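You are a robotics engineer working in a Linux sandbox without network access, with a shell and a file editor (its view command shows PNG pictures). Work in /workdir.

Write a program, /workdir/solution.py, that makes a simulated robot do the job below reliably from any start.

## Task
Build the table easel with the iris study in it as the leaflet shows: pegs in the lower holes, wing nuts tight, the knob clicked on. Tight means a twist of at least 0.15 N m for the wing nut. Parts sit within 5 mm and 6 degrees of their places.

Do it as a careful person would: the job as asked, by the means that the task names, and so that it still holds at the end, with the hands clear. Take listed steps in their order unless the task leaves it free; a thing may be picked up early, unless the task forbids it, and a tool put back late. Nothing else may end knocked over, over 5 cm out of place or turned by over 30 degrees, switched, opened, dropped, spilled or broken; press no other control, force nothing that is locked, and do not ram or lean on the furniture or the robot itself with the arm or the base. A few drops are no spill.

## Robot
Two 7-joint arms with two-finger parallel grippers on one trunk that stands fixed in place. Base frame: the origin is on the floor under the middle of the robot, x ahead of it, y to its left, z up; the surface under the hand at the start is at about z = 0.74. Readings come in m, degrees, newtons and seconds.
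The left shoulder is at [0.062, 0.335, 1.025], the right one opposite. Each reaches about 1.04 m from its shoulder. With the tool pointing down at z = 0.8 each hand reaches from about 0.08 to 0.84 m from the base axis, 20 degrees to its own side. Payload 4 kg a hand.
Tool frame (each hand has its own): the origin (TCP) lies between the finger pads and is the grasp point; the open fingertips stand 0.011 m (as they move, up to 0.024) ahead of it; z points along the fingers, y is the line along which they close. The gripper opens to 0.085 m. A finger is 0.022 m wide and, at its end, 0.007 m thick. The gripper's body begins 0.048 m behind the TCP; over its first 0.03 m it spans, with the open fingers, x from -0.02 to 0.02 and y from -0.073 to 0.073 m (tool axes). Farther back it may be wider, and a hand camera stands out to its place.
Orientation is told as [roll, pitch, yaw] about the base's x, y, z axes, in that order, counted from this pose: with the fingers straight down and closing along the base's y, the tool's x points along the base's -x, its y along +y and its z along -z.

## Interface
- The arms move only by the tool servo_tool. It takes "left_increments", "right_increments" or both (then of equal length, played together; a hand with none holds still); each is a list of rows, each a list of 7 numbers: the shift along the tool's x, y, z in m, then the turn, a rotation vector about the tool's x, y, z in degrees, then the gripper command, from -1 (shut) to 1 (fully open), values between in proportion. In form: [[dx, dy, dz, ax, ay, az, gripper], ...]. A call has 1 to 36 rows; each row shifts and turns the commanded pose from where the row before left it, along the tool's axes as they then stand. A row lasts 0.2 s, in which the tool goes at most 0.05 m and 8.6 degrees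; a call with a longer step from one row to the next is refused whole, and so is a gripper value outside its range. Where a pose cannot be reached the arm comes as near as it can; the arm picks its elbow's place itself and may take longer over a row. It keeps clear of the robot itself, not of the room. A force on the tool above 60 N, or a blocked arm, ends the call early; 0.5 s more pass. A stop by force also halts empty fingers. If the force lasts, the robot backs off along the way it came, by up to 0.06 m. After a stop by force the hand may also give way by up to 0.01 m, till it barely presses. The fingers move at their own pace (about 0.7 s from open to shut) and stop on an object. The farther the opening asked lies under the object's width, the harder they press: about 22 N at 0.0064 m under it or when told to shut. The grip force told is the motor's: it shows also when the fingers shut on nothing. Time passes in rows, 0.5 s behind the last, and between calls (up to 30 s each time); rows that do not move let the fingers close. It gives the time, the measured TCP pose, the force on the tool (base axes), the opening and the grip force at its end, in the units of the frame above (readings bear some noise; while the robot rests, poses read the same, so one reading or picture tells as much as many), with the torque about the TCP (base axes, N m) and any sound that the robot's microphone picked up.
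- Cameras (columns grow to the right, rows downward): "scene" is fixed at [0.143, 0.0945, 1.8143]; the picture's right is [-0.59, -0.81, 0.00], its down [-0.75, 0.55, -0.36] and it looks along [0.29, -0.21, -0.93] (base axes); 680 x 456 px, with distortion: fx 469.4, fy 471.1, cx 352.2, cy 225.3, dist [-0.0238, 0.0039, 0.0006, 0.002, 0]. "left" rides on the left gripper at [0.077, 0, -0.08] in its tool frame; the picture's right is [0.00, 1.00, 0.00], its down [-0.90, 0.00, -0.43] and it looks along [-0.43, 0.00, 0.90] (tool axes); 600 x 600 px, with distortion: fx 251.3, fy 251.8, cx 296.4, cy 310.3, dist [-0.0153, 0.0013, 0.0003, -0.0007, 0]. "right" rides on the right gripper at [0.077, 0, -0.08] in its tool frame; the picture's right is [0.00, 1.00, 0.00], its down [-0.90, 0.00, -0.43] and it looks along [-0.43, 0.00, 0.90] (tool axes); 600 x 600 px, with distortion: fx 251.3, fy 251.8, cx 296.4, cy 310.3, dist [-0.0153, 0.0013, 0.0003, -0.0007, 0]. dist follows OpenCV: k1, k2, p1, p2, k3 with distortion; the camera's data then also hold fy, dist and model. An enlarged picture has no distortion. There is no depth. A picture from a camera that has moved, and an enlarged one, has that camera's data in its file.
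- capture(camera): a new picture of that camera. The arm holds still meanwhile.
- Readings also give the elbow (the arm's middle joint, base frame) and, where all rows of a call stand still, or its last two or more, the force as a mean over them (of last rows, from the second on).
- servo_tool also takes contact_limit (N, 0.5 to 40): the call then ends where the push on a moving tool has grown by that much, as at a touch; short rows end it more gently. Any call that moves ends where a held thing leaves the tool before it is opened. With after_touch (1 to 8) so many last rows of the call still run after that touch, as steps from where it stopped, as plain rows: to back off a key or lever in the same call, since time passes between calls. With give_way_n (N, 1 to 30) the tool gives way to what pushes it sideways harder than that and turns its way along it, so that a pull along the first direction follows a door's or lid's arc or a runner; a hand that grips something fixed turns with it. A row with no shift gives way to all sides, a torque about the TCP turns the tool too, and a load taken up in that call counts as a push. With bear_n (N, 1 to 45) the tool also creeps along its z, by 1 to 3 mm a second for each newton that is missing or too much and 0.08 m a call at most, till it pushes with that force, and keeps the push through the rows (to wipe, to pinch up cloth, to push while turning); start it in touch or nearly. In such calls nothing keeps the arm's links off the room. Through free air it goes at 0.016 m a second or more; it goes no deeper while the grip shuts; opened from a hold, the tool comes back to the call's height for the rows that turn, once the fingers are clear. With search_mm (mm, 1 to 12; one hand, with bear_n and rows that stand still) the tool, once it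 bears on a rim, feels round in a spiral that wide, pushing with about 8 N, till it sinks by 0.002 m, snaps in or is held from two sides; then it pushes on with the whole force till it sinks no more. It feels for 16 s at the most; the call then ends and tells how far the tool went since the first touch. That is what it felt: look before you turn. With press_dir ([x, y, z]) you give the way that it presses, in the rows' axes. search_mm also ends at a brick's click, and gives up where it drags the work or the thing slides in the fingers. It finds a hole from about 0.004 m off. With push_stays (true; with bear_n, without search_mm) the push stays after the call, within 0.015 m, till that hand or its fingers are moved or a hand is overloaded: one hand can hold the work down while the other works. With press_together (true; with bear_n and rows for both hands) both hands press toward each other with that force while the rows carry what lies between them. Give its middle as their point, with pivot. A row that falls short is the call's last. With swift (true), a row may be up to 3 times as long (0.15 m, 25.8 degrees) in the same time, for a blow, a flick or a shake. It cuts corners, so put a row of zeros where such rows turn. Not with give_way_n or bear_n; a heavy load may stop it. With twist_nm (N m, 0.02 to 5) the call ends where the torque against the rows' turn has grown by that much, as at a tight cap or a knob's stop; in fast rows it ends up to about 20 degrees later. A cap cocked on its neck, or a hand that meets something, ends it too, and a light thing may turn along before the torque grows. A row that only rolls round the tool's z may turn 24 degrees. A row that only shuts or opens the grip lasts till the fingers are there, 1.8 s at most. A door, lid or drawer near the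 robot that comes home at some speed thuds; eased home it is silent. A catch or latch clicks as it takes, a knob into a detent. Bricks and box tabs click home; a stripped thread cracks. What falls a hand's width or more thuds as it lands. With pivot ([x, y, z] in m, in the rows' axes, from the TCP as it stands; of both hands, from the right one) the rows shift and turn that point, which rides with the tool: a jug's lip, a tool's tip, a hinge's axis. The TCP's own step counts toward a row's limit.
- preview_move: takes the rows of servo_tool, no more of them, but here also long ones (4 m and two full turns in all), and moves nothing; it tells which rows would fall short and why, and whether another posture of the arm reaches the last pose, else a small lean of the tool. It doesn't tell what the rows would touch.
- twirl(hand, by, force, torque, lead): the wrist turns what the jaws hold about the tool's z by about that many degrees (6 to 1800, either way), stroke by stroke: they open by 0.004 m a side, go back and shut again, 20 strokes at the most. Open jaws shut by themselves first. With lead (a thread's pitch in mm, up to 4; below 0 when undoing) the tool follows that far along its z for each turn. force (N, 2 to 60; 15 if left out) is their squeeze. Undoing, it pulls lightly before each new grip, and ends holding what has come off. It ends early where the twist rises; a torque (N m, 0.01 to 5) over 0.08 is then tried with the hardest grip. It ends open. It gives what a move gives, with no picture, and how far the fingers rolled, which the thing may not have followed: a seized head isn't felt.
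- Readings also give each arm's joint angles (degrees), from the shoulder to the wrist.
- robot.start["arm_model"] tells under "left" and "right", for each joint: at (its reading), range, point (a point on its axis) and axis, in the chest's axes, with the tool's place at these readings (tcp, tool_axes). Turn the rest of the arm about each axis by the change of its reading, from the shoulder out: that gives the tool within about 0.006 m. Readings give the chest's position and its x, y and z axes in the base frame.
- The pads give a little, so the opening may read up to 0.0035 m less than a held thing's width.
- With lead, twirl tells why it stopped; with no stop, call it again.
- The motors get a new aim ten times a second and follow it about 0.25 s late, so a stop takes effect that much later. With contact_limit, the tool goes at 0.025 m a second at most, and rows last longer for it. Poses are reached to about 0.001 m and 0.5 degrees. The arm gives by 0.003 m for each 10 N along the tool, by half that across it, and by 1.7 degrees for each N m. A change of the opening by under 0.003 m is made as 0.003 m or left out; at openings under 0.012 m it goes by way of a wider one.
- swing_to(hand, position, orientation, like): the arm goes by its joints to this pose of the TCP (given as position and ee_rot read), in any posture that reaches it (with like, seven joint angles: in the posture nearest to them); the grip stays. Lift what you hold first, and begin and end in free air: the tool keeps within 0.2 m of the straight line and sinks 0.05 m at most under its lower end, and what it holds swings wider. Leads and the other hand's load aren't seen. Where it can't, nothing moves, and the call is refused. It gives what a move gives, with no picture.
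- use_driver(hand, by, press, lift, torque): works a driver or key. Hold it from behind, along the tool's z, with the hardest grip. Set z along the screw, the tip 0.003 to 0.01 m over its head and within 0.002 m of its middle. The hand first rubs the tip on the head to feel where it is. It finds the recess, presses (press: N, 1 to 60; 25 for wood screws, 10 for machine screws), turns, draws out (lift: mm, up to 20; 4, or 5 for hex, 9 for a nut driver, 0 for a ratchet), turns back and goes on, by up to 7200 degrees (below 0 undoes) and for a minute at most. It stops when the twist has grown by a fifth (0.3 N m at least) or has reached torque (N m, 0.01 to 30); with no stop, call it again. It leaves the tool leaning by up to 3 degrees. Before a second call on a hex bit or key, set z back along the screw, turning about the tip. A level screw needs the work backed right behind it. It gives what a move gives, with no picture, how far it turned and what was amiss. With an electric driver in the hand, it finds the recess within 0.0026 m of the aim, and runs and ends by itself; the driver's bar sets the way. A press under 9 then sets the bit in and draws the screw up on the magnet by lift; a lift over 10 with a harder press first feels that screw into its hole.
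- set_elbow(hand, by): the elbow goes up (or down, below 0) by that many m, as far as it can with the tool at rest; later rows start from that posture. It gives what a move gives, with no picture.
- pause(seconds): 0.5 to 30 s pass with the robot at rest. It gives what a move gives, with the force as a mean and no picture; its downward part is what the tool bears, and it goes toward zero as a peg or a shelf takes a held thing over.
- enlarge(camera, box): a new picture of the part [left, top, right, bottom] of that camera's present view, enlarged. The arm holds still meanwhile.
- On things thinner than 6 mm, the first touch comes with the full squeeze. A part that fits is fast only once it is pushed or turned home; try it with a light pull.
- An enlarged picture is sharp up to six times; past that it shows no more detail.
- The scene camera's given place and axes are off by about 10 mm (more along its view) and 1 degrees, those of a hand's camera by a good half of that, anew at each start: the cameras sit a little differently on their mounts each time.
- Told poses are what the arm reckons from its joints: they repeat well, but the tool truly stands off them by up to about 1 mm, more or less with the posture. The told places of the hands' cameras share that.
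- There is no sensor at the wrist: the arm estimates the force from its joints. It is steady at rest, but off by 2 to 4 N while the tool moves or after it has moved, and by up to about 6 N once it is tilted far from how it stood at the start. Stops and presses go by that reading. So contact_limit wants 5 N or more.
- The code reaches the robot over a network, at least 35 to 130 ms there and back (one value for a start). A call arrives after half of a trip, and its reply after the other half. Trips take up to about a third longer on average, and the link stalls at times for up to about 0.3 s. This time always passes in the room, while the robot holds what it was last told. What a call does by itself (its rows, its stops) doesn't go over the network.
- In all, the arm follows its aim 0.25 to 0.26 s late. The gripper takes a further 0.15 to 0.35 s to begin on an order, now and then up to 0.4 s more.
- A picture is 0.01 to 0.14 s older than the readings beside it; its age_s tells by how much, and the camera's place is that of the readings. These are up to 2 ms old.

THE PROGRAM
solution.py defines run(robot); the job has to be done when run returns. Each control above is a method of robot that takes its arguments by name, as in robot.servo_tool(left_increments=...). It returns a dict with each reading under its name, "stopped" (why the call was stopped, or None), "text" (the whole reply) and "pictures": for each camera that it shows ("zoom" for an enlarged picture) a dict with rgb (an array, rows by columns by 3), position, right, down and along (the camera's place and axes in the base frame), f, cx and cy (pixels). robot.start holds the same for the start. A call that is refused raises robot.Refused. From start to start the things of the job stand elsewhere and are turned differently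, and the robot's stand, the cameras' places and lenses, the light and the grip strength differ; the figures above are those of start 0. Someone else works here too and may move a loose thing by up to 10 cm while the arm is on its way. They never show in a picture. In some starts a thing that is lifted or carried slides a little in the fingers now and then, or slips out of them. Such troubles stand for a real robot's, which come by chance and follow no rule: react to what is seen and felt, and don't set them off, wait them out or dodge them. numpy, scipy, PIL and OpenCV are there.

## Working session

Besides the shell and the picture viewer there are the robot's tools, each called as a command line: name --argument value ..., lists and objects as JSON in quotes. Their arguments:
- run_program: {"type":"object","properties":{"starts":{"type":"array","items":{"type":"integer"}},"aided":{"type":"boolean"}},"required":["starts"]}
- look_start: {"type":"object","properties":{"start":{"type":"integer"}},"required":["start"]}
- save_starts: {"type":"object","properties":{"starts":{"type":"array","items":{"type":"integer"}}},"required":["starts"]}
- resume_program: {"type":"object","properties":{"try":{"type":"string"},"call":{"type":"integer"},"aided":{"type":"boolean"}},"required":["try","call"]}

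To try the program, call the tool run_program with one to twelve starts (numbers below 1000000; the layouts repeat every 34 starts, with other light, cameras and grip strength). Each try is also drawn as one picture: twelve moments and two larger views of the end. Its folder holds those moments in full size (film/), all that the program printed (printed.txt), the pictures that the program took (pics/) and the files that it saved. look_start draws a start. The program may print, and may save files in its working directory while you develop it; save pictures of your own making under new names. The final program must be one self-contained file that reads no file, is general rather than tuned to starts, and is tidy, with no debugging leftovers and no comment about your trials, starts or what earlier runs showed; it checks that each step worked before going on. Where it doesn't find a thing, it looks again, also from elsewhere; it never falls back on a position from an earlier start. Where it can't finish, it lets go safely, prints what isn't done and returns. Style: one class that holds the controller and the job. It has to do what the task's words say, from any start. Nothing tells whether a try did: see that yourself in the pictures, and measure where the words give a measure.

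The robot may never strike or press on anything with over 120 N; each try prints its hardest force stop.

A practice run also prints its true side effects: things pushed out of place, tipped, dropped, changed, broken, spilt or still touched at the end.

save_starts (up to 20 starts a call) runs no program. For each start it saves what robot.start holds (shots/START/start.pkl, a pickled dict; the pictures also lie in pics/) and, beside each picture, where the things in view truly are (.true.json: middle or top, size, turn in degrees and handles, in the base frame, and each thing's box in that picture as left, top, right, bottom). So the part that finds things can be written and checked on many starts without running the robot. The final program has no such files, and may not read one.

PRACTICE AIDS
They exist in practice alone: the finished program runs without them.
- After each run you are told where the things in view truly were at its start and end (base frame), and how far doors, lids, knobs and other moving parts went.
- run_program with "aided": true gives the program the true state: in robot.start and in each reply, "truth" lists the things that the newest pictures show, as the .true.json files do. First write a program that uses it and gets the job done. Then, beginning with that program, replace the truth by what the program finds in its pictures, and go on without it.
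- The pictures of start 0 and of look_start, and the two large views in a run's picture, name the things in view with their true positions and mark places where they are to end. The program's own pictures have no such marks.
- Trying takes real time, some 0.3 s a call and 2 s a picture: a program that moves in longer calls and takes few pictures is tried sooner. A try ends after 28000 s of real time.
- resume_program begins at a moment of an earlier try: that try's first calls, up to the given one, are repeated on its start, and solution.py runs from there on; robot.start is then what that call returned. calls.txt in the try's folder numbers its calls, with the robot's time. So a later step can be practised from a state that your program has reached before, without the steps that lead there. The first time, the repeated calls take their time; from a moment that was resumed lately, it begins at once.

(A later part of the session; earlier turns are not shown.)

```bash
cd /workdir && cat src/e_find.py src/m_class.py src/n_move.py
```

```text
# ---------------------------------------------------------------- finding things in a picture

TONES = {'light': 0.15, 'dark': -0.3, 'brass': 0.0, 'paper': 0.8}
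BOARD = shape([block(420, (0, 3), (0, 297))])
BOARD_LEAN = turn('x', -30)


def silhouette(view, things):
    """The pixels that the things, each (boxes, pose, slack), cover."""
    mask = np.zeros(view.size[::-1], np.uint8)
    for boxes, pose, slack in things:
        for box in boxes:
            seen = apply(inverse(view.pose) @ pose, corners(np.linspace(box[:, 0] + slack, box[:, 1] - slack, 4, axis=1)))
            uv = np.clip(pixels(view, seen[seen[:, 2] > 0.01]), -1e4, 1e4)
            if len(uv) > 2:
                cv2.fillConvexPoly(mask, cv2.convexHull(uv.round().astype(np.int32)), 1)
    return mask > 0


def tone_map(view, tone, covered=()):
    """How much each pixel looks like this stuff rather than the grey table: its warmth and a share of its brightness."""
    image = cv2.GaussianBlur(view.image.astype(np.float32), (0, 0), 0.7) + 8
    tones = np.log(image[..., 0] / image[..., 2]) + TONES[tone] * np.log(image.mean(2))
    return np.where(silhouette(view, [*view.blockers, *covered]), np.nan, tones)


def foreground(view, tone, covered, height):
    """From 0 where a pixel shows the bare table to 1 where it shows such stuff; NaN where it is covered."""
    tones = tone_map(view, tone, covered)
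    width = int(0.1 * view.f / np.linalg.norm(on_plane(view, view.centre, height) - view.pose[:3, 3])) + 9
    smooth = cv2.medianBlur(np.nan_to_num(tones, nan=9), 5)
    bare = np.minimum(ndimage.grey_opening(smooth, width), np.percentile(smooth, 15) + 0.3)
    return np.clip((tones - bare - 0.12) / 0.28, 0, 1)


def look_up(view, image, seen):
    """The image's values at points that are given in the camera's frame; NaN outside of it."""
    uv = pixels(view, seen).astype(np.float32).reshape(-1, 2)
    rows = np.resize(uv, (len(uv) // 1000 + 1, 1000, 2))
    values = cv2.remap(np.asarray(image, np.float32), rows, None, cv2.INTER_NEAREST, borderValue=np.nan)
    return values.ravel()[:len(uv)].reshape(seen.shape[:-1])


def probes(points, sides):
    """Sets of two points on a thing and two beside it, in an order that goes round its sides; each side weighs alike."""
    sides = np.array(sides)
    counts = np.bincount(sides)[sides]
    rank = np.array([(sides[:i] == side).sum() for i, side in enumerate(sides)])
    order = np.argsort(rank, kind='stable')
    return Record(points=np.array(points)[order], weights=1 / counts[order] / len(set(sides)))


def outline_of(sort, pose):
    """The probes round a part that lies in this pose."""
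    upward = np.abs(pose[2, :3]).argmax()
    across = np.delete(np.arange(3), upward)
    boxes = sort.form.hull[:, [*across, upward]]
    boxes = boxes[np.ptp(boxes[:, :2], axis=2).min(1) > 0.0061]
    points, sides = [], []
    for (side, (axis, end)), box in itertools.product(enumerate(itertools.product((0, 1), (0, 1))), boxes):
        count = int(np.ptp(box[1 - axis]) / 0.022) + 2
        for share in 0.5 + ((0.25 + 0.618 * np.arange(count)) % 1 - 0.5) * (1 - 1 / count):
            rim, out = np.zeros(2), np.eye(2)[axis] * (2 * end - 1)
            rim[axis], rim[1 - axis] = box[axis, end], box[1 - axis, 0] + share * np.ptp(box[1 - axis])
            inner, outer = rim - (0.002 if sort.small else 0.003) * out, rim + 0.0035 * out
            under, beside = (boxes[((p > boxes[:, :2, 0] - 0.001) & (p < boxes[:, :2, 1] + 0.001)).all(1)]
                             for p in (inner, outer))
            if not len(beside):
                low, top = under[:, 2, 0].min(), under[:, 2, 1].max()
                points.append([(*inner, top - 0.003), (*inner, low + 0.003), (*outer, top), (*outer, low)])
                sides.append(side)
    return probes(apply(pose, np.array(points)[..., np.argsort([*across, upward])]), sides)


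def flipped(sort, pose):
    """The pose of a lying part, turned end for end within its outline."""
    points = apply(inverse(pose), outline_of(sort, pose).points).reshape(-1, 3)
    return about(apply(pose, (points.min(0) + points.max(0)) / 2), turn('z', 180)) @ pose


def painted(view, pose):
    """Above 0 if the view shows the irises on the front of the study or none on its back; below 0 the other way round."""
    verdict, image = 0.0, view.image.astype(np.float32) + 8
    violet = np.where(silhouette(view, view.blockers), np.nan, np.log(image[..., 2] / image[..., 1]))
    x, z = np.meshgrid(np.linspace(-0.04, 0.04, 30), np.linspace(0.03, 0.135, 40))
    for side in (-1, 1):
        face = apply(inverse(view.pose) @ pose, np.stack([x, np.full(x.shape, side * 0.006), z], -1))
        facing = -side * unit(face.mean((0, 1))) @ (inverse(view.pose) @ pose)[:3, 1]
        values = look_up(view, violet, face)
        if facing > 0.15 and np.isfinite(values).mean() > 0.7:
            verdict -= side * facing * np.clip((values > np.nanmedian(values) + 0.3).mean() / 0.04 - 1, -0.5, 1)
    return verdict


def board_outline():
    """The probes round the leaflet."""
    points, sides = [], []
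    for side, out in enumerate(np.array([(0, 0, -1), (-1, 0, 0), (1, 0, 0), (0, 0, 1)])):
        for share in (np.arange(9) * 0.618 + 0.5) % 1 * 1.8 - 0.9:
            rim = BOARD.middle + (out + share * out[::-1]) * np.ptp(BOARD.bounds, axis=1) / 2
            points.append(apply(BOARD_LEAN, rim + np.array([[-0.012], [-0.012], [0.014], [0.014]]) * out))
            sides.append(side)
    return probes(points, sides)


def contrasts(values):
    """How well each probe stands out, up to 1; NaN where it is out of sight."""
    inner = np.fmin(values[..., 0], values[..., 1])
    return np.clip(inner - np.fmin(values[..., 2], values[..., 3]), -0.5, 1)


def stands_out(view, stuff, outline):
    """How well a thing's outline shows in a map of its stuff, and the share of it that is in sight."""
    found = contrasts(look_up(view, stuff, apply(inverse(view.pose), outline.points)))
    sight = outline.weights @ np.isfinite(found)
    return float(outline.weights @ np.nan_to_num(found) / max(sight, 1e-6)), float(sight)


def best_places(view, stuff, outline, spots, yaws, count):
    """The poses, at the spots and headings, in which a thing's outline shows best in a map of its stuff, with scores."""
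    to_camera = inverse(view.pose)
    turns = np.array([turn('z', yaw) for yaw in yaws])
    offsets = np.einsum('ij,njk,pqk->pnqi', to_camera[:3, :3], turns[:, :3, :3], outline.points).astype(np.float32)
    origins = apply(to_camera, spots).astype(np.float32)
    filled = sum(np.nan_to_num(look_up(view, stuff, origins[:, None] + offset[:, 0]), nan=0.6) for offset in offsets[:6])
    spot, yaw = np.divmod(np.argsort(-filled, None)[:max(filled.size // 6, 5000)], len(yaws))
    scores = np.zeros(len(spot))
    for k, (offset, weight) in enumerate(zip(offsets, outline.weights)):
        scores += weight * np.nan_to_num(contrasts(look_up(view, stuff, origins[spot, None] + offset[yaw])))
        if k % 4 == 3 or k == len(offsets) - 1:
            best = np.argsort(-scores)[:max(len(scores) // 5, 3000)]
            spot, yaw, scores = spot[best], yaw[best], scores[best]
    places = []
    while len(scores) and len(places) < count:
        turned = (yaws[yaw] - yaws[yaw[0]] + 180) % 360 - 180
        near = (np.linalg.norm(spots[spot] - spots[spot[0]], axis=1) < 0.015) & (np.abs(turned) < 40)
        good = near & (scores > scores[0] - 0.03)
        places.append((shift(*spots[spot[good]].mean(0)) @ turn('z', yaws[yaw[0]] + turned[good].mean()), float(scores[0])))
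        spot, yaw, scores = spot[~near], yaw[~near], scores[~near]
    return places


def plane_grid(middle, radius, pace):
    """A square of points round a point, at its height."""
    steps = np.arange(-int(radius / pace), int(radius / pace) + 1) * pace
    return middle + np.stack([*np.meshgrid(steps, steps, indexing='ij'), np.zeros((len(steps),) * 2)], -1)


def table_corner(view, middle, yaws, pace=0.005):
    """The pose of the table's front left corner, x toward the back, and how long its two edges were seen.

    They are the lines, at one of the headings, along which the grey top meets the warm floor.
    """
    points = plane_grid(middle, 0.9, pace)
    warmth = look_up(view, tone_map(view, 'brass'), apply(inverse(view.pose), points))
    grey = np.nanpercentile(warmth[np.linalg.norm(points - middle, axis=2) < 0.3], 30)
    bare = np.where(np.isnan(warmth), np.nan, ndimage.grey_opening(np.nan_to_num(warmth - grey, nan=-9), 9))
    half, best = len(points) // 2, (0.0, np.eye(4), (0.0, 0.0))

    def votes(inside, outside):
        return np.nan_to_num(np.clip((outside - inside) / 0.4 - 0.5, 0, 1) * (np.abs(inside) < 0.4))

    for yaw in yaws:
        turned = cv2.warpAffine(bare, cv2.getRotationMatrix2D((half, half), -yaw, 1), bare.shape,
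                                flags=cv2.INTER_NEAREST, borderValue=np.nan)
        fronts = ndimage.uniform_filter1d(votes(turned[4:half], turned[:half - 4]).sum(1), 3)
        front = fronts.argmax() + 2
        lefts = ndimage.uniform_filter1d(votes(turned[front:, half:-4], turned[front:, half + 4:]).sum(0), 3)
        corner = shift(*middle) @ turn('z', yaw) @ shift((front - half) * pace, (lefts.argmax() + 2) * pace)
        best = max(best, (fronts.max() + lefts.max(), corner, (fronts.max() * pace, lefts.max() * pace)),
                   key=lambda entry: entry[0])
    return best[1:]


# ---------------------------------------------------------------- the job

class Trouble(Exception):
    """A step went amiss and has to be thought out anew."""


WIDE_OPEN = 0.085
LIFT = 0.07
FLOOR_ROOM = 0.0007
TOUCH = 6.0
HANDY = np.array([0.47, -0.05])
CAMERA = frame(Rotation.from_matrix([[0, -0.902, -0.431], [1, 0, 0], [0, -0.431, 0.902]]).as_matrix(), (0.077, 0, -0.08))
EASEL_ROOM = np.array([block(214, 54, (0, 28)), block(180, (-88, 78), (0, 52))])
RACK = block(72, 52, (-6, 13))
RACK_FLOOR = 0.006
CHEST = block((-150, 155), 920, (780, 905))

# The pads turn a wing nut as paddles, one on each wing; their squeeze times 0.055 m is the twist.
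PADDLE_OPENING = 0.017
CLEAR_OF_WINGS = 0.044
PADDLE_HEIGHT = 0.2045
TIGHT_SQUEEZE = 4.8
TIGHT_HEIGHT = 0.202
KNOB_TOP = 0.273


class EaselBuilder:
    """Drives the robot and builds the easel.

    parts lists the parts in the order of the leaflet; the first so many that are done stand in
    the easel, whose frame is the site. A part that has to be looked for has no pose.
    """

    def __init__(self, robot):
        self.robot, self.reply = robot, robot.start
        chest = np.array(robot.start['chest position'])
        self.hands = [Record(name=name, arm=make_arm(robot.start['arm_model'][name], chest), opening=WIDE_OPEN,
                             load=None, hold=None, width=0.0, origin=None, escape=[], mount=np.eye(4), doubt=1.0,
                             pictures=0) for name in ('left', 'right')]
        for hand in self.hands:
            hand.aim = self.tool(hand)
            hand.lens = make_view(robot.start['pictures'][hand.name], hand.name)
            hand.camera = inverse(hand.aim) @ hand.lens.told
        self.scene = make_view(robot.start['pictures']['scene'], 'scene')
        self.scene_mount = np.eye(4)
        self.height = 0.74
        self.middle = on_plane(self.scene, self.scene.centre, self.height)
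        self.fixtures = {'chest': placed(CHEST[None], np.eye(4))[0]}
        self.table = self.site = self.reserved = self.cover = None
        self.parts = [Record(name=step.name, sort=KINDS[step.name], pose=None, last=self.middle, shunned=[],
                             layings=0, fast=step.name not in ('nut', 'knob')) for step in LEAFLET]
        self.done = 0
        self.clicked = self.unsure = False
        self.random = np.random.default_rng(1)

    def built(self):
        return self.parts[:self.done]

    def loose(self):
        return [part for part in self.parts[self.done:] if part.pose is not None]

    def missing(self):
        return [part for part in self.parts if part.pose is None]

    def number(self, part):
        return next(i for i, each in enumerate(self.parts) if each is part)

    @staticmethod
    def centre(part):
        return apply(part.pose, part.sort.form.middle)

    def lose(self, part):
        part.last, part.pose, part.layings = self.centre(part), None, 0

    # ------------------------------------------------------------ moving the arms

    def call(self, control, **arguments):
        try:
            reply = getattr(self.robot, control)(**arguments)
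        except self.robot.Refused as refusal:
            raise Trouble(f'{control} was refused: {refusal}')
        if 'left_position' in reply:
            self.reply = reply
        self.clicked |= bool(re.search('heard:.*(snap|click)', reply['text']))
        return reply

    def reading(self, hand, name):
        return np.array(self.reply[f'{hand.name}_{name}'], float)

    def tool(self, hand):
        return pose_from_reading(self.reading(hand, 'position'), self.reading(hand, 'ee_rot'))

    def joints(self, hand):
        return self.reading(hand, 'joint angles')

    def other(self, hand):
        return self.hands[hand is self.hands[0]]

    def follow(self, hand, poses, **options):
        """Leads the tool through the poses, a row for each; tells why it stopped early, if it did."""
        rows, way = [], [hand.aim]
        for pose in poses:
            for station in straight(way[-1], pose, 0.049, 8.5):
                change = inverse(way[-1]) @ station
                step, spin = change[:3, 3].round(4), np.degrees(rotation_vector(change[:3, :3])).round(2)
                rows.append([*step.tolist(), *spin.tolist(), 2 * hand.opening / WIDE_OPEN - 1])
                way.append(way[-1] @ nudge([*step, *np.radians(spin)]))
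        stopped = None
        for first in range(0, len(rows), 36):
            stopped = self.call('servo_tool', **{f'{hand.name}_increments': rows[first:first + 36]}, **options)['stopped']
            if stopped:
                break
        tool, hand.aim = self.tool(hand), way[-1]
        if stopped:
            fine = [between(a, b, share) for a, b in zip(way, way[1:]) for share in np.linspace(0, 1, 21)]
            hand.aim = min(fine, key=lambda pose: np.abs(pose - tool).sum())
        distance, angle = apart(hand.aim, tool)
        length = sum(np.linalg.norm(row[:3]) + np.linalg.norm(row[3:6]) * MM for row in rows)
        hand.doubt += 0.01 + (length / 0.15) ** 2 + bool(stopped)
        if (distance > 0.003 or angle > 2) and np.linalg.norm(self.reading(hand, 'force')) < 5:
            hand.aim, hand.doubt = tool, 1.0
        elif not options and not stopped and length > 0.0025 and distance < 0.003:
            hand.doubt /= 1 + hand.doubt
            hand.aim = between(hand.aim, tool, hand.doubt)
        self.feel_load(hand)
        return stopped

    def feel_load(self, hand):
        """Makes sure that the fingers still hold what they took."""
        opening = self.reading(hand, 'opening')
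        if hand.load is not None and opening < hand.width - 0.004:
            part = hand.load
            part.pose = self.tool(hand) @ hand.hold
            if opening > 0.001:
                opening = self.call('pause', seconds=1.0)[f'{hand.name}_opening']
            if opening > 0.001:
                hand.width = float(opening)
                raise Trouble(f'the {part.name} has tipped in the fingers')
            hand.load = None
            self.lose(part)
            raise Trouble(f'the {part.name} slipped out of the fingers')

    def go(self, hand, pose, pace=0.04, **options):
        return self.follow(hand, straight(hand.aim, pose, pace), **options)

    def push(self, hand, pose):
        """Moves gently toward a pose till something is firmly in the way; tells how far short the tool stays."""
        left = np.inf
        for _ in range(5):
            stopped = self.go(hand, pose, 0.005, contact_limit=TOUCH)
            before, left = left, apart(self.tool(hand), pose)[0]
            if not stopped or left < 0.0025 or before - left < 0.001:
                break
        return left

    def twist(self, hand, rows, **options):
        """Rolls the tool about its z and works the jaws; each row is an angle and an opening."""
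        increments = [[0, 0, 0, 0, 0, float(angle), 2 * opening / WIDE_OPEN - 1] for angle, opening in rows]
        stopped = self.call('servo_tool', **{f'{hand.name}_increments': increments}, **options)['stopped']
        hand.aim = self.tool(hand) if stopped else hand.aim @ turn('z', sum(angle for angle, _ in rows))
        hand.opening = rows[-1][1]
        return stopped

    def set_jaws(self, hand, opening):
        hand.opening = float(np.clip(opening, 0, WIDE_OPEN))
        self.follow(hand, [hand.aim])

    def swing(self, hand, pose, joints):
        self.call('swing_to', hand=hand.name, position=pose[:3, 3].tolist(), orientation=angles_of(pose),
                  like=joints.tolist())
        hand.aim, hand.doubt = self.tool(hand), 3.0
        self.feel_load(hand)

    def arm_boxes(self, hand, joints=None):
        joints = self.joints(hand) if joints is None else joints
        return np.concatenate([placed(hand_boxes(hand.opening), forward(hand.arm, joints)[0])[0],
                               link_boxes(hand.arm, joints)[0]])

    def is_free(self, hand, stations, fixed, room=0.02):
        """Whether the arm and its load keep clear on the way from posture to posture."""
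        path = np.concatenate([np.linspace(a, b, 2 * len(by_joints(hand.arm, a, b)) + 1)
                               for a, b in zip(stations, stations[1:])])
        tools = forward(hand.arm, path)[0]
        links = link_boxes(hand.arm, path)
        movers = placed(hand_boxes(hand.opening if hand.load is None else hand.width), tools)
        gap = clearance(links[:, 1:], fixed, 0.03)
        if hand.load is not None:
            load = placed(hand.load.sort.form.hull, tools @ hand.hold)
            gap = np.minimum(gap, [clearance(a[None], b, 0.03)[0] for a, b in zip(load, links)])
            movers = np.concatenate([movers, load], 1)
        gap = np.min([gap, clearance(movers, fixed, 0.03), lowest(movers) - self.height], 0)
        gone = np.cumsum(np.append(0, np.abs(np.diff(movers[:, :, 3], axis=0)).max((1, 2))))
        ends = np.minimum(gap[[0, -1]], room / 2) - 0.002
        needed = np.minimum(room, np.minimum(ends[0] + 4 * room * gone, ends[1] + 4 * room * (gone[-1] - gone)))
        return bool((gap >= needed).all())

    def raised(self, hand, joints, by):
        """A posture near this one with the tool higher, and drawn in where the arm is too short."""
        start = forward(hand.arm, joints)[0]
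        end = moved(start, by * UP)
        wrist = end[:3, 3] - end[:3, 2] * hand.arm.lengths[2] - hand.arm.shoulder
        spare = np.sqrt(max(0.71 ** 2 - wrist[2] ** 2, 0)) - np.hypot(*wrist[:2])
        path = track(hand.arm, joints, straight(start, moved(end, min(spare, 0) * unit(wrist * (1, 1, 0)))))
        return joints if path is None else path[-1]

    def detours(self, hand, start, end):
        """Postures to go by, the shortest ways first."""
        yield []
        rises = (0, 0.06, 0.13, 0.21, 0.3)
        before, after = ([self.raised(hand, joints, by) if by else joints for by in rises] for joints in (start, end))
        for i, k in sorted(itertools.product(range(5), repeat=2), key=sum)[1:]:
            yield [before[i]] * (i > 0) + [after[k]] * (k > 0)
        for _ in range(120):
            a, b = before[self.random.integers(5)], after[self.random.integers(5)]
            middle = a + (b - a) * self.random.uniform(0, 1, 7) + self.random.normal(0, 20, 7)
            middle[1] -= self.random.uniform(0, 25)
            yield [a, np.clip(middle, hand.arm.range[:, 0] + 12, hand.arm.range[:, 1] - 12), b]

    def travel(self, hand, pose, joints):
        """Takes the tool through free air to a pose, in about this posture."""
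        fixed = np.concatenate([self.obstacles(hand.load), self.arm_boxes(self.other(hand))])
        start = self.joints(hand)
        ways = (vias for room in (0.02, 0.008) for vias in self.detours(hand, start, joints)
                if self.is_free(hand, [start, *vias, joints], fixed, room))
        vias = next(ways, None)
        if vias is None:
            raise Trouble(f'the {hand.name} arm finds no free way')
        queue, now = [], start
        for number, (a, b) in enumerate(zip([start, *vias], [*vias, joints])):
            tools = list(forward(hand.arm, by_joints(hand.arm, a, b))[0])
            tools[-1] = pose if number == len(vias) else tools[-1]
            path = track(hand.arm, now, tools)
            if path is not None and np.abs(path[-1] - b).max() < 35:
                queue, now = queue + tools + tools[-1:], path[-1]
            else:
                self.run_through(hand, queue)
                self.swing(hand, tools[-1], b)
                queue, now = [], self.joints(hand)
        self.run_through(hand, queue)
        if apart(self.tool(hand), pose)[0] > 0.004 or np.abs(self.joints(hand) - joints).max() > 50:
            self.swing(hand, pose, joints)

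    def run_through(self, hand, poses):
        stopped = self.follow(hand, poses) if poses else None
        if stopped:
            raise Trouble(f'the {hand.name} arm was stopped: {stopped}')
```

```bash
cd /workdir && cat src/o_plan.py src/p_look.py
```

```text
    # ------------------------------------------------------------ choosing grasps

    def obstacles(self, without=None):
        return np.concatenate([*self.fixtures.values()] + [hull_at(part.sort, part.pose) for part in self.parts
                                                           if part is not without and part.pose is not None])

    def standing(self, number):
        """The obstacles that cannot be cleared away when the step of this number is due."""
        boxes = [*self.fixtures.values()] + [hull_at(KINDS[step.name], self.site @ step.seat) for step in LEAFLET[:number]]
        study = self.parts[STUDY]
        return np.concatenate(boxes + ([hull_at(study.sort, study.pose)] if number < STUDY and study.pose is not None else []))

    def options(self, hand, sort, poses, index, fixed, leads=()):
        """Which of the grasps the hand can have on a part at the pose beside each, and at what cost.

        Without leads, the part goes straight up from the table and so does the empty hand. With them,
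        it passes these offsets, and the empty hand may also draw back along the fingers.
        """
        grasps, arm = grasps_of(sort), hand.arm
        tools = poses @ grasps.tool[index]
        on_table, leads = not len(leads), np.array(leads if len(leads) else [LIFT * UP])
        wrists = tools[:, :3, 3] - tools[:, :3, 2] * arm.lengths[2] - arm.shoulder
        far = np.maximum(np.linalg.norm(wrists, axis=1), np.linalg.norm(wrists + leads[-1], axis=1))
        which = np.nonzero((tools[:, 2, 2] < 0.3) & (far < 0.729))[0]
        boxes = placed(grasps.boxes[index[which]], tools[which])
        fine = (lowest(boxes[:, :4]) > self.height + FLOOR_ROOM) & (lowest(boxes[:, 4:]) > self.height + 0.004)
        which, boxes = which[fine], boxes[fine]

        def gaps(boxes, offsets, against, far):
            moving = boxes.copy()
            moving[:, :, 3] += np.reshape(offsets, (-1, 1, 3))
            return clearance(moving, against, far)

        gap = np.full(len(which), 0.006)
        corners_of_way = np.vstack([np.zeros(3), leads])
        for a, b in zip(corners_of_way, leads):
            for offset in np.linspace(a, b, int(np.linalg.norm(b - a) / 0.022) + 2):
                gap = np.minimum(gap, gaps(boxes, offset, fixed, 0.006))
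                which, boxes, gap = which[gap > 0.0008], boxes[gap > 0.0008], gap[gap > 0.0008]
        own = placed(grasps.boxes[index[which]], grasps.tool[index[which]])
        exits = np.full((len(which), 3), np.nan)
        for way in ([UP * np.ones((len(which), 1))] if on_table else [UP * np.ones((len(which), 1)), -tools[which, :3, 2]]):
            free = np.ones(len(which), bool)
            for length in np.array([0.2, 0.5, 1.0]) * LIFT:
                in_part = np.einsum('nji,nj->ni', poses[which, :3, :3], way * length)
                free &= gaps(own, in_part, placed(sort.form.hull, np.eye(4))[0], 0.001) > -0.0003
                if not on_table:
                    free &= gaps(boxes, way * length, fixed, 0.002) > 0.0008
            exits[free] = way[free] * LIFT
        fine = np.isfinite(exits[:, 0])
        which, gap, exits = which[fine], gap[fine], exits[fine]
        joints = postures(arm, tools[which])
        cost, ends = strain(arm, joints), []
        for offset in [leads[-1]] + [exits] * (not on_table):
            there = tools[which]
            there[:, :3, 3] += offset
            ends.append(postures(arm, there))
            cost = np.where(np.abs(ends[-1] - joints).max(2) < 70, np.maximum(cost, strain(arm, ends[-1])), np.inf)
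        best = np.argsort(cost, 1)[:, :8]
        cost = np.take_along_axis(cost, best, 1)
        cost += ((1 - gap / 0.006) ** 2 * 1.5 + 0.5 * (1 + tools[which, 2, 2]))[:, None]
        fine = np.isfinite(cost[:, 0])
        return Record(hand=hand, which=which[fine], index=index[which][fine], pose=poses[which][fine], exit=exits[fine],
                      cost=cost[fine], joints=np.take_along_axis(ends[0], best[..., None], 1)[fine])

    def all_options(self, hand, sort, poses, index, fixed, leads=()):
        """The options for each of the grasps at each of the poses."""
        poses = np.reshape(poses, (-1, 4, 4))
        return self.options(hand, sort, np.repeat(poses, len(index), 0), np.tile(index, len(poses)), fixed, leads)

    def picks(self, part, fixed):
        """For each hand, the options for taking a part from where it lies; those like a grasp that failed cost more."""
        grasps = grasps_of(part.sort)
        found = [self.all_options(hand, part.sort, part.pose, np.arange(len(grasps.cost)), fixed) for hand in self.hands]
        for picks, (hand, tool) in itertools.product(found, part.shunned):
            unlike = (grasps.tool[picks.index] - tool)[:, :3] / (0.5, 0.5, 0.5, 0.025)
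            picks.cost += (3 if hand is picks.hand else 1) * np.exp(-(unlike ** 2).sum((1, 2)))[:, None]
        return found

    def cheapest(self, part, picks, places, fixed, extra=None):
        """The best move that takes a part by one of the picks and sets it down by one of the places."""
        hand, grasps = picks.hand, grasps_of(part.sort)
        row = np.full(len(grasps.cost), -1)
        row[picks.index] = np.arange(len(picks.index))
        k = np.nonzero(row[places.index] >= 0)[0]
        base = grasps.cost[places.index[k]] + (0 if extra is None else extra[k])
        order = np.argsort(base + places.cost[k, 0] + picks.cost[row[places.index[k]], 0])[:400]
        k, base = k[order], base[order]
        i = row[places.index[k]]
        a, b = np.nan_to_num(picks.joints[i][:, :, None]), np.nan_to_num(places.joints[k][:, None])
        cost = base[:, None, None] + picks.cost[i][:, :, None] + places.cost[k][:, None]
        cost = cost + np.abs(a - b).max(3) / 150 + 2 * (a[..., 5] * b[..., 5] < 0)
        cost += np.abs(a - self.joints(hand)).max(3) / 400
        for flat in np.argsort(cost, None)[:60]:
            n, p, q = np.unravel_index(flat, cost.shape)
            links = link_boxes(hand.arm, [a[n, p, 0], b[n, 0, q]])[:, 1:]
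            if np.isfinite(cost[n, p, q]) and clearance(links, fixed).min() > 0.03 and lowest(links).min() > self.height + 0.03:
                grasp = picks.index[i[n]]
                return Record(part=part, hand=hand, tool=grasps.tool[grasp], width=grasps.width[grasp], pick=a[n, p, 0],
                              place=b[n, 0, q], goal=places.pose[k[n]], exit=places.exit[k[n]], cost=cost[n, p, q],
                              step=None)
        return None

    @staticmethod
    def varied(sort, index, costs, *rests):
        """Some of the cheapest grasps, all unlike, that suit the part lying in each of these ways."""
        grasps = grasps_of(sort)
        index = index[np.argsort(grasps.cost[index] + costs)]
        for rest in rests:
            tools = rest @ grasps.tool[index]
            index = index[(lowest(placed(grasps.boxes[index], tools)) > FLOOR_ROOM) & (tools[:, 2, 2] < -0.1)]
        keys = np.round(np.hstack([grasps.tool[index, :3, 2] * 9, grasps.tool[index, :3, 1] * 9,
                                   grasps.tool[index, :3, 3] / 0.05]))
        return index[np.sort(np.unique(keys, axis=0, return_index=True)[1])][:24]

    def seatings(self, hand, step, fixed, index=None):
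        """The options for setting a step's part in its seat in the easel."""
        sort, grasps = KINDS[step.name], grasps_of(KINDS[step.name])
        index = np.arange(len(grasps.cost)) if index is None else index
        if step.name == 'nut':
            index = index[grasps.tool[index, 2, 0] > -0.5]
        if step.name == 'knob':
            index = index[grasps.tool[index, 2, 2] < -0.85][:400]
        for point in step.sights:
            tools = grasps.tool[index]
            seen = apply(inverse(CAMERA), np.einsum('nji,nj->ni', tools[:, :3, :3], point - tools[:, :3, 3]))
            index = index[(seen[:, 1] < 0.58 * seen[:, 2]) & (seen[:, 1] > -seen[:, 2])]
        turns = np.array([turn('z', a) for a in range(0, 360, 15)]) if step.name == 'nut' else sort.alike
        return self.all_options(hand, sort, self.site @ step.seat @ turns, index, fixed, step.leads @ self.site[:3, :3].T)

    def spots(self, part, rest, fixed):
        """For one free spot on the table after another, the poses that the part may be laid in there."""
        xy = np.stack(np.meshgrid(np.arange(0.24, 0.9, 0.02), np.arange(-0.6, 0.5, 0.02)), -1).reshape(-1, 2)
        points = np.column_stack([xy, np.full(len(xy), self.height + 0.004)])
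        fixed = np.concatenate([fixed, self.reserved])
        dots = placed(np.zeros((1, 3, 2)), np.array([shift(*p) for p in points]))
        room = np.minimum(clearance(dots, fixed, 0.07), self.within(points) + 0.01)
        cost = np.linalg.norm(xy - HANDY, axis=1) / 0.1 - room / 0.025 + np.where(room > 0.025, 0, np.inf)
        while np.isfinite(cost.min()):
            spot = xy[cost.argmin()]
            cost[np.linalg.norm(xy - spot, axis=1) < 0.03] = np.inf
            poses = np.array([shift(*spot, self.height) @ turn('z', yaw) @ rest for yaw in range(0, 360, 20)])
            gap = clearance(placed(part.sort.form.hull, poses), fixed, 0.03)
            edge = np.array([self.within(apply(pose, corners(part.sort.form.bounds))).min() for pose in poses])
            fine = (gap > 0.016) & (edge > 0.015)
            if fine.any():
                yield poses[fine], (0.03 - gap[fine]) / 0.02

    def within(self, points):
        """How far points lie inside the table's edges."""
        local = apply(inverse(self.table.pose), points)
        return np.min([local[..., 0], self.table.depth - local[..., 0], -local[..., 1]], 0)

    def direct_move(self, part, step, picks, fixed):
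        """The best move that takes a part straight to its seat."""
        moves = [self.cheapest(part, pick, self.seatings(pick.hand, step, fixed, pick.index), fixed) for pick in picks]
        move = min(filter(None, moves), key=lambda move: move.cost, default=None)
        if move:
            move.step, move.turn = step, rigid(inverse(self.site @ step.seat) @ move.goal)
        return move

    def next_move(self, part, step):
        """The move that seats a part or, if there is no good one, lays it down so that there will be one."""
        fixed = self.obstacles(part)
        picks = self.picks(part, fixed)
        direct = self.direct_move(part, step, picks, fixed)
        if step.name == 'study' or direct and direct.cost < 6 + 3 * part.layings:
            return direct
        staged = self.staging(part, step, picks, fixed, fixed)
        return direct if direct and (not staged or staged.cost + 1 > direct.cost) else staged

    def clearing(self, part):
        """The move that lays a part aside for later."""
        fixed, number = self.obstacles(part), self.last_use(part)
        later = np.concatenate([fixed, self.standing(number)])
        return None if number == STUDY else self.staging(part, LEAFLET[number], self.picks(part, fixed), fixed, later)

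    @staticmethod
    def last_use(part):
        return max(number for number, step in enumerate(LEAFLET) if step.name == part.name)

    def staging(self, part, step, picks, fixed, later):
        """The best move to a spot on the table from which the part gets on to its seat, among the later obstacles."""
        sort, grasps = part.sort, grasps_of(part.sort)
        every = np.arange(len(grasps.cost))
        seatings = [self.seatings(hand, step, later, every) for hand in self.hands]
        rests = sorted(sort.rests, key=lambda rest: -round(3 * rest[2, :3] @ step.seat[2, :3]))
        for rank, rest in enumerate(rests):
            firsts = [(pick, self.varied(sort, pick.index, pick.cost[:, 0], rest)) for pick in picks]
            seconds = []
            for seating in seatings:
                costs = np.full(len(every), np.inf)
                np.minimum.at(costs, seating.index, grasps.cost[seating.index] + seating.cost[:, 0])
                seconds.append((seating.hand, self.varied(sort, seating.index, seating.cost[:, 0], rest), costs))
            if rank and not any(len(index) for _, index, _ in seconds):
                seconds = [(hand, self.varied(sort, every, 0, rest, rests[0]), grasps.cost + 3) for hand in self.hands]
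            firsts, seconds = ([entry for entry in entries if len(entry[1])] for entries in (firsts, seconds))
            best, found = None, 0
            for poses, crowding in itertools.islice(self.spots(part, rest, later), 30) if firsts and seconds else ():
                then = np.full(len(poses), np.inf)
                for hand, index, costs in seconds:
                    again = self.all_options(hand, sort, poses, index, later)
                    np.minimum.at(then, again.which // len(index), costs[again.index] + again.cost[:, 0])
                fine = np.isfinite(then)
                for pick, index in firsts if fine.any() else ():
                    places = self.all_options(pick.hand, sort, poses[fine], index, fixed)
                    move = self.cheapest(part, pick, places, fixed, (then + crowding)[fine][places.which // len(index)])
                    if move:
                        found += 1
                        best = move if best is None or move.cost < best.cost else best
                if best and best.cost < 4 + 0.5 * found:
                    break
            if best:
                return best
        return None

    def is_hemmed_in(self, part):
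        """Whether a loose part lies where the easel is to stand, or so near that it could not be taken later."""
        gap = clearance(hull_at(part.sort, part.pose)[None], placed(EASEL_ROOM, self.site)[0], 0.12)[0]
        if gap < 0.006 or gap >= 0.12:
            return gap < 0.006
        grasps, later = grasps_of(part.sort), self.standing(self.last_use(part))
        good = np.nonzero(grasps.cost < 1.5)[0]
        return not any((self.all_options(hand, part.sort, part.pose, good, later).cost[:, 0] < 3).any() for hand in self.hands)

    def plan(self):
        """The next move: one that makes room where room is needed, else one that brings the step's part on."""
        step = LEAFLET[self.done]
        hemmed = sorted(filter(self.is_hemmed_in, self.loose()), key=lambda part: part.name != step.name)
        own = [part for part in hemmed[:1] if part.name == step.name]
        move = next(filter(None, (self.clearing(part) for part in hemmed[len(own):] if part.layings < 3)), None)
        if move:
            return move
        twins = [part for part in self.loose() if part.name == step.name]
        moves = [move for move in (self.next_move(part, step) for part in twins) if move]
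        if moves:
            return min(moves, key=lambda move: move.cost + 2 * (move.step is None) - 9 * any(move.part is p for p in own))
        crowded = [hull_at(part.sort, part.pose) for part in twins] + [hull_at(KINDS[step.name], self.site @ step.seat)]
        self.reserved = np.concatenate([self.reserved, grown(np.concatenate(crowded), 0.04)])
        near = [(clearance(hull_at(part.sort, part.pose)[None], np.concatenate(crowded), 0.15)[0], i, part)
                for i, part in enumerate(self.loose()) if part.name != step.name and part.layings < 2]
        move = next(filter(None, (self.clearing(part) for gap, _, part in sorted(near) if gap < 0.15)), None)
        if move is None:
            raise Trouble(f'there is no way to bring the {step.name} to its seat')
        return move

    # ------------------------------------------------------------ choosing the site

    def from_above(self, point, headings, fixed, opening, wrist=(-180, 180)):
        """The best hand, pose and posture for having the fingertips straight down on a point; None if there is none."""
        poses = np.array([shift(*point) @ turn('z', yaw) @ frame(FINGERS_DOWN) @ shift(0, 0, -fingertip(0.01))
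                          for yaw in headings])
        blocked = clearance(placed(hand_boxes(opening)[2:], poses), fixed) < 0.002
        best = Record(cost=np.inf)
        for hand in self.hands:
            joints = postures(hand.arm, shift(0, 0, 0.025) @ poses)
            cost = strain(hand.arm, joints) + np.abs(np.nan_to_num(joints) - self.joints(hand)).max(2) / 200
            cost[blocked[:, None] | (joints[..., 6] < wrist[0]) | (joints[..., 6] > wrist[1])] = np.inf
            i, k = np.unravel_index(cost.argmin(), cost.shape)
            if cost[i, k] < best.cost:
                best = Record(cost=cost[i, k], hand=hand, pose=poses[i], joints=joints[i, k])
        return best if np.isfinite(best.cost) else None

    def rehearse(self, budget):
        """What building at the site would cost, as far as the budget goes, and the boxes that the hands would need."""
        total, zones = 0.0, [placed(EASEL_ROOM, self.site)[0]]
        for number in (15, 10, 11, STUDY, 8, 5, 6, 12, 7, 14, 9, 3, 4, 1, 2):
            step, fixed = LEAFLET[number], self.standing(number)
            grasps, part = grasps_of(KINDS[step.name]), self.parts[number]
            if number == STUDY and part.pose is not None:
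                move = self.direct_move(part, step, self.picks(part, fixed), fixed)
                total += 0.3 * move.cost if move else 30
                continue
            good = np.nonzero(grasps.cost < 1.6)[0]
            seatings = [self.seatings(hand, step, fixed, good[::1 + len(good) // 1300 * 2]) for hand in self.hands]
            costs = np.concatenate([grasps.cost[each.index] + each.cost[:, 0] for each in seatings])
            total += 0.3 * np.sort(costs)[:6].mean() if len(costs) else 30
            if len(costs):
                index, pose = (np.concatenate([getattr(each, field) for each in seatings])[costs.argmin()]
                               for field in ('index', 'pose'))
                zones.append(placed(grasps.boxes[index], pose @ grasps.tool[index])[0])
            if not part.fast:
                point = apply(self.site, (step.seat[0, 3], 0, KNOB_TOP if step.name == 'knob' else PADDLE_HEIGHT))
                stand = self.from_above(point, range(0, 360, 45), fixed, CLEAR_OF_WINGS)
                total += 0.5 * stand.cost if stand else 30
            if total > budget:
                break
        zones = np.concatenate(zones)
        return total, zones[lowest(zones[:, None]) < self.height + 0.06]

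    def sites(self):
        """Yields the places where the easel might stand, each with the cost of getting the sole there and making room."""
        sole = self.parts[0]
        others = [hull_at(part.sort, part.pose) for part in self.loose() if part is not sole]

        def in_the_way(poses):
            return sum(clearance(placed(EASEL_ROOM, poses), boxes, 0.01) < 0.006 for boxes in others)

        for pose in sole.pose @ sole.sort.alike if sole.pose[2, 2] > 0.9 else ():
            yield pose, 0.8 * in_the_way(pose)[0]
        poses = np.array([shift(x, y, self.height) @ turn('z', yaw) for x in np.arange(0.36, 0.64, 0.025)
                          for y in np.arange(-0.45, 0.25, 0.025) for yaw in range(-180, 1, 15)])
        poses = poses[[self.within(apply(pose, corners(block(214, (-88, 78), 0)))).min() > 0.03 for pose in poses]]
        room = clearance(placed(EASEL_ROOM, poses), self.standing(0), 0.12)
        effort = 2.5 + 0.8 * in_the_way(poses)
        promise = effort + np.linalg.norm(poses[:, :2, 3] - HANDY, axis=1) / 0.12 - room / 0.05 - poses[:, 0, 1]
        promise[room < 0.03] = np.inf
        for _ in range(8):
            if np.isfinite(promise.min()):
                best = promise.argmin()
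                yield poses[best], effort[best]
                promise[np.abs((poses - poses[best]) / (0.6, 0.6, 0.6, 0.06)).max((1, 2)) < 1] = np.inf

    def choose_site(self):
        """Settles where the easel will stand: where the sole lies, unless another place is worth the work."""
        best = Record(cost=np.inf)
        for self.site, effort in self.sites():
            cost, zones = self.rehearse(best.cost - effort)
            if cost + effort < best.cost:
                best = Record(cost=cost + effort, site=self.site, zones=zones)
        self.site, self.reserved, sole = best.site, best.zones, self.parts[0]
        if min(np.abs(self.site - pose).max() for pose in sole.pose @ sole.sort.alike) < 1e-6:
            sole.pose, self.done = self.site, 1

    # ------------------------------------------------------------ measuring in pictures

    def picture(self, hand, points=None, margin=12):
        """A new view from a hand's camera (from the scene camera for no hand), enlarged round the points."""
        lens = hand.lens if hand else self.scene
        mount = hand.mount if hand else self.scene_mount
        lens.pose = (self.tool(hand) @ hand.camera if hand else lens.told) @ mount
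        size = lens.size
        if points is not None:
            uv = np.clip(project(lens, points), 0, size - 1)
            share = float(np.clip(((np.ptp(uv, axis=0) + 2 * margin) / size).max(), 1 / 5, 1))
        if points is None or share > 0.9:
            view = make_view(self.call('capture', camera=lens.camera)['pictures'][lens.camera], lens.camera)
        else:
            low = np.clip((uv.min(0) + uv.max(0) - share * size) / 2, 0, size * (1 - share))
            box = np.concatenate([low, low + share * size]).astype(int).tolist()
            view = make_view(self.call('enlarge', camera=lens.camera, box=box)['pictures']['zoom'], lens.camera)
        view.hand, view.pose = hand, view.told @ mount
        if hand:
            hand.pictures += 1
            hand.camera = between(hand.camera, inverse(self.tool(hand)) @ view.told, 1 / hand.pictures)
            view.tool = view.told @ inverse(hand.camera)
        view.blockers = [(CHEST[None], np.eye(4), 0.0)]
        for each in self.hands:
            boxes = hand_boxes(float(self.reading(each, 'opening')))
            view.blockers += ([(boxes[:9], self.tool(each), 0.0)] if each is hand
                              else as_blockers(self.arm_boxes(each), -0.008))
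        return view

    def adjust(self, views, groups, reach, shown=None, cover=None, without=None):
        """Fits groups of parts to the views; each group is (parts, pivot, spreads in mm and degrees).

        The result tells the new poses, and for each part how many samples were in sight and matched.
        reach is how far off, in metres, the parts may appear at first.
        """
        parts = list({id(part): part for members, _, _ in groups for part in members}.values())
        spreads = np.array([spread for _, _, spread in groups], float) * ([MM] * 3 + [np.pi / 180] * 3)
        free, starts = spreads > 0, [view.pose for view in views]
        pivots = [(pivot, inverse(pivot)) for _, pivot, _ in groups]
        poses = {}

        def arrange(numbers):
            sixes = np.zeros(spreads.shape)
            sixes[free] = numbers
            poses.update({id(part): part.pose for part in parts})
            for (members, _, _), (pivot, back), six in zip(groups[::-1], pivots[::-1], sixes[::-1]):
                motion = pivot @ nudge(six) @ back
                poses.update({id(part): motion @ poses[id(part)] for part in members})
            return [(part, view, start, part.sort.form, poses[id(part)]) for view, start in zip(views, starts)
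                    for part in shown or parts]

        def others(part, _):
            return [(each.sort.form.solids, poses.get(id(each), each.pose), -0.0004) for each in self.parts
                    if each is not part and each is not without and each.pose is not None
                    and np.linalg.norm(each.pose[:3, 3] - part.pose[:3, 3]) < 0.35]

        near = np.median([np.linalg.norm(apply(p.pose, p.sort.form.middle) - starts[0][:3, 3]) for p in shown or parts])
        widest = float(np.clip(reach * views[0].f / near, 3, 30))
        reaches = [r for r in (widest, widest / 2, widest / 4) if r > 3] + [3, 2]
        result = fit(arrange, spreads[free] if cover is None else cover + np.diag(spreads[free] ** 2), reaches, others)
        sights = arrange(result.numbers)
        result.poses = {key: rigid(pose) for key, pose in poses.items()}
        result.seen = {id(part): (0, 0.0) for part in parts}
        for (part, *_), (count, share) in zip(sights, result.support):
            before = result.seen[id(part)]
            result.seen[id(part)] = (before[0] + count, (before[0] * before[1] + count * share) / max(before[0] + count, 1))
        return result

    def accept(self, result):
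        """Takes over the poses that a fit has found."""
        for part in self.parts:
            part.pose = result.poses.get(id(part), part.pose)
        if self.done:
            self.site = self.parts[0].pose

    def refit(self, views, parts, pivot, spread, starts, reach):
        """Fits a rigid group of parts from where it is thought to be and from other starts, and keeps what fits best."""
        homes, best = [part.pose for part in parts], None
        for start in [np.eye(4), *starts]:
            for part, home in zip(parts, homes):
                part.pose = pivot @ start @ inverse(pivot) @ home
            result = self.adjust(views, [(parts, pivot @ start, spread)], reach)
            result.score = result.count * (result.share - 0.4)
            if best is None or result.score > best.score + 3 + 0.1 * abs(best.score):
                best = result
        self.accept(best)
        return best
```

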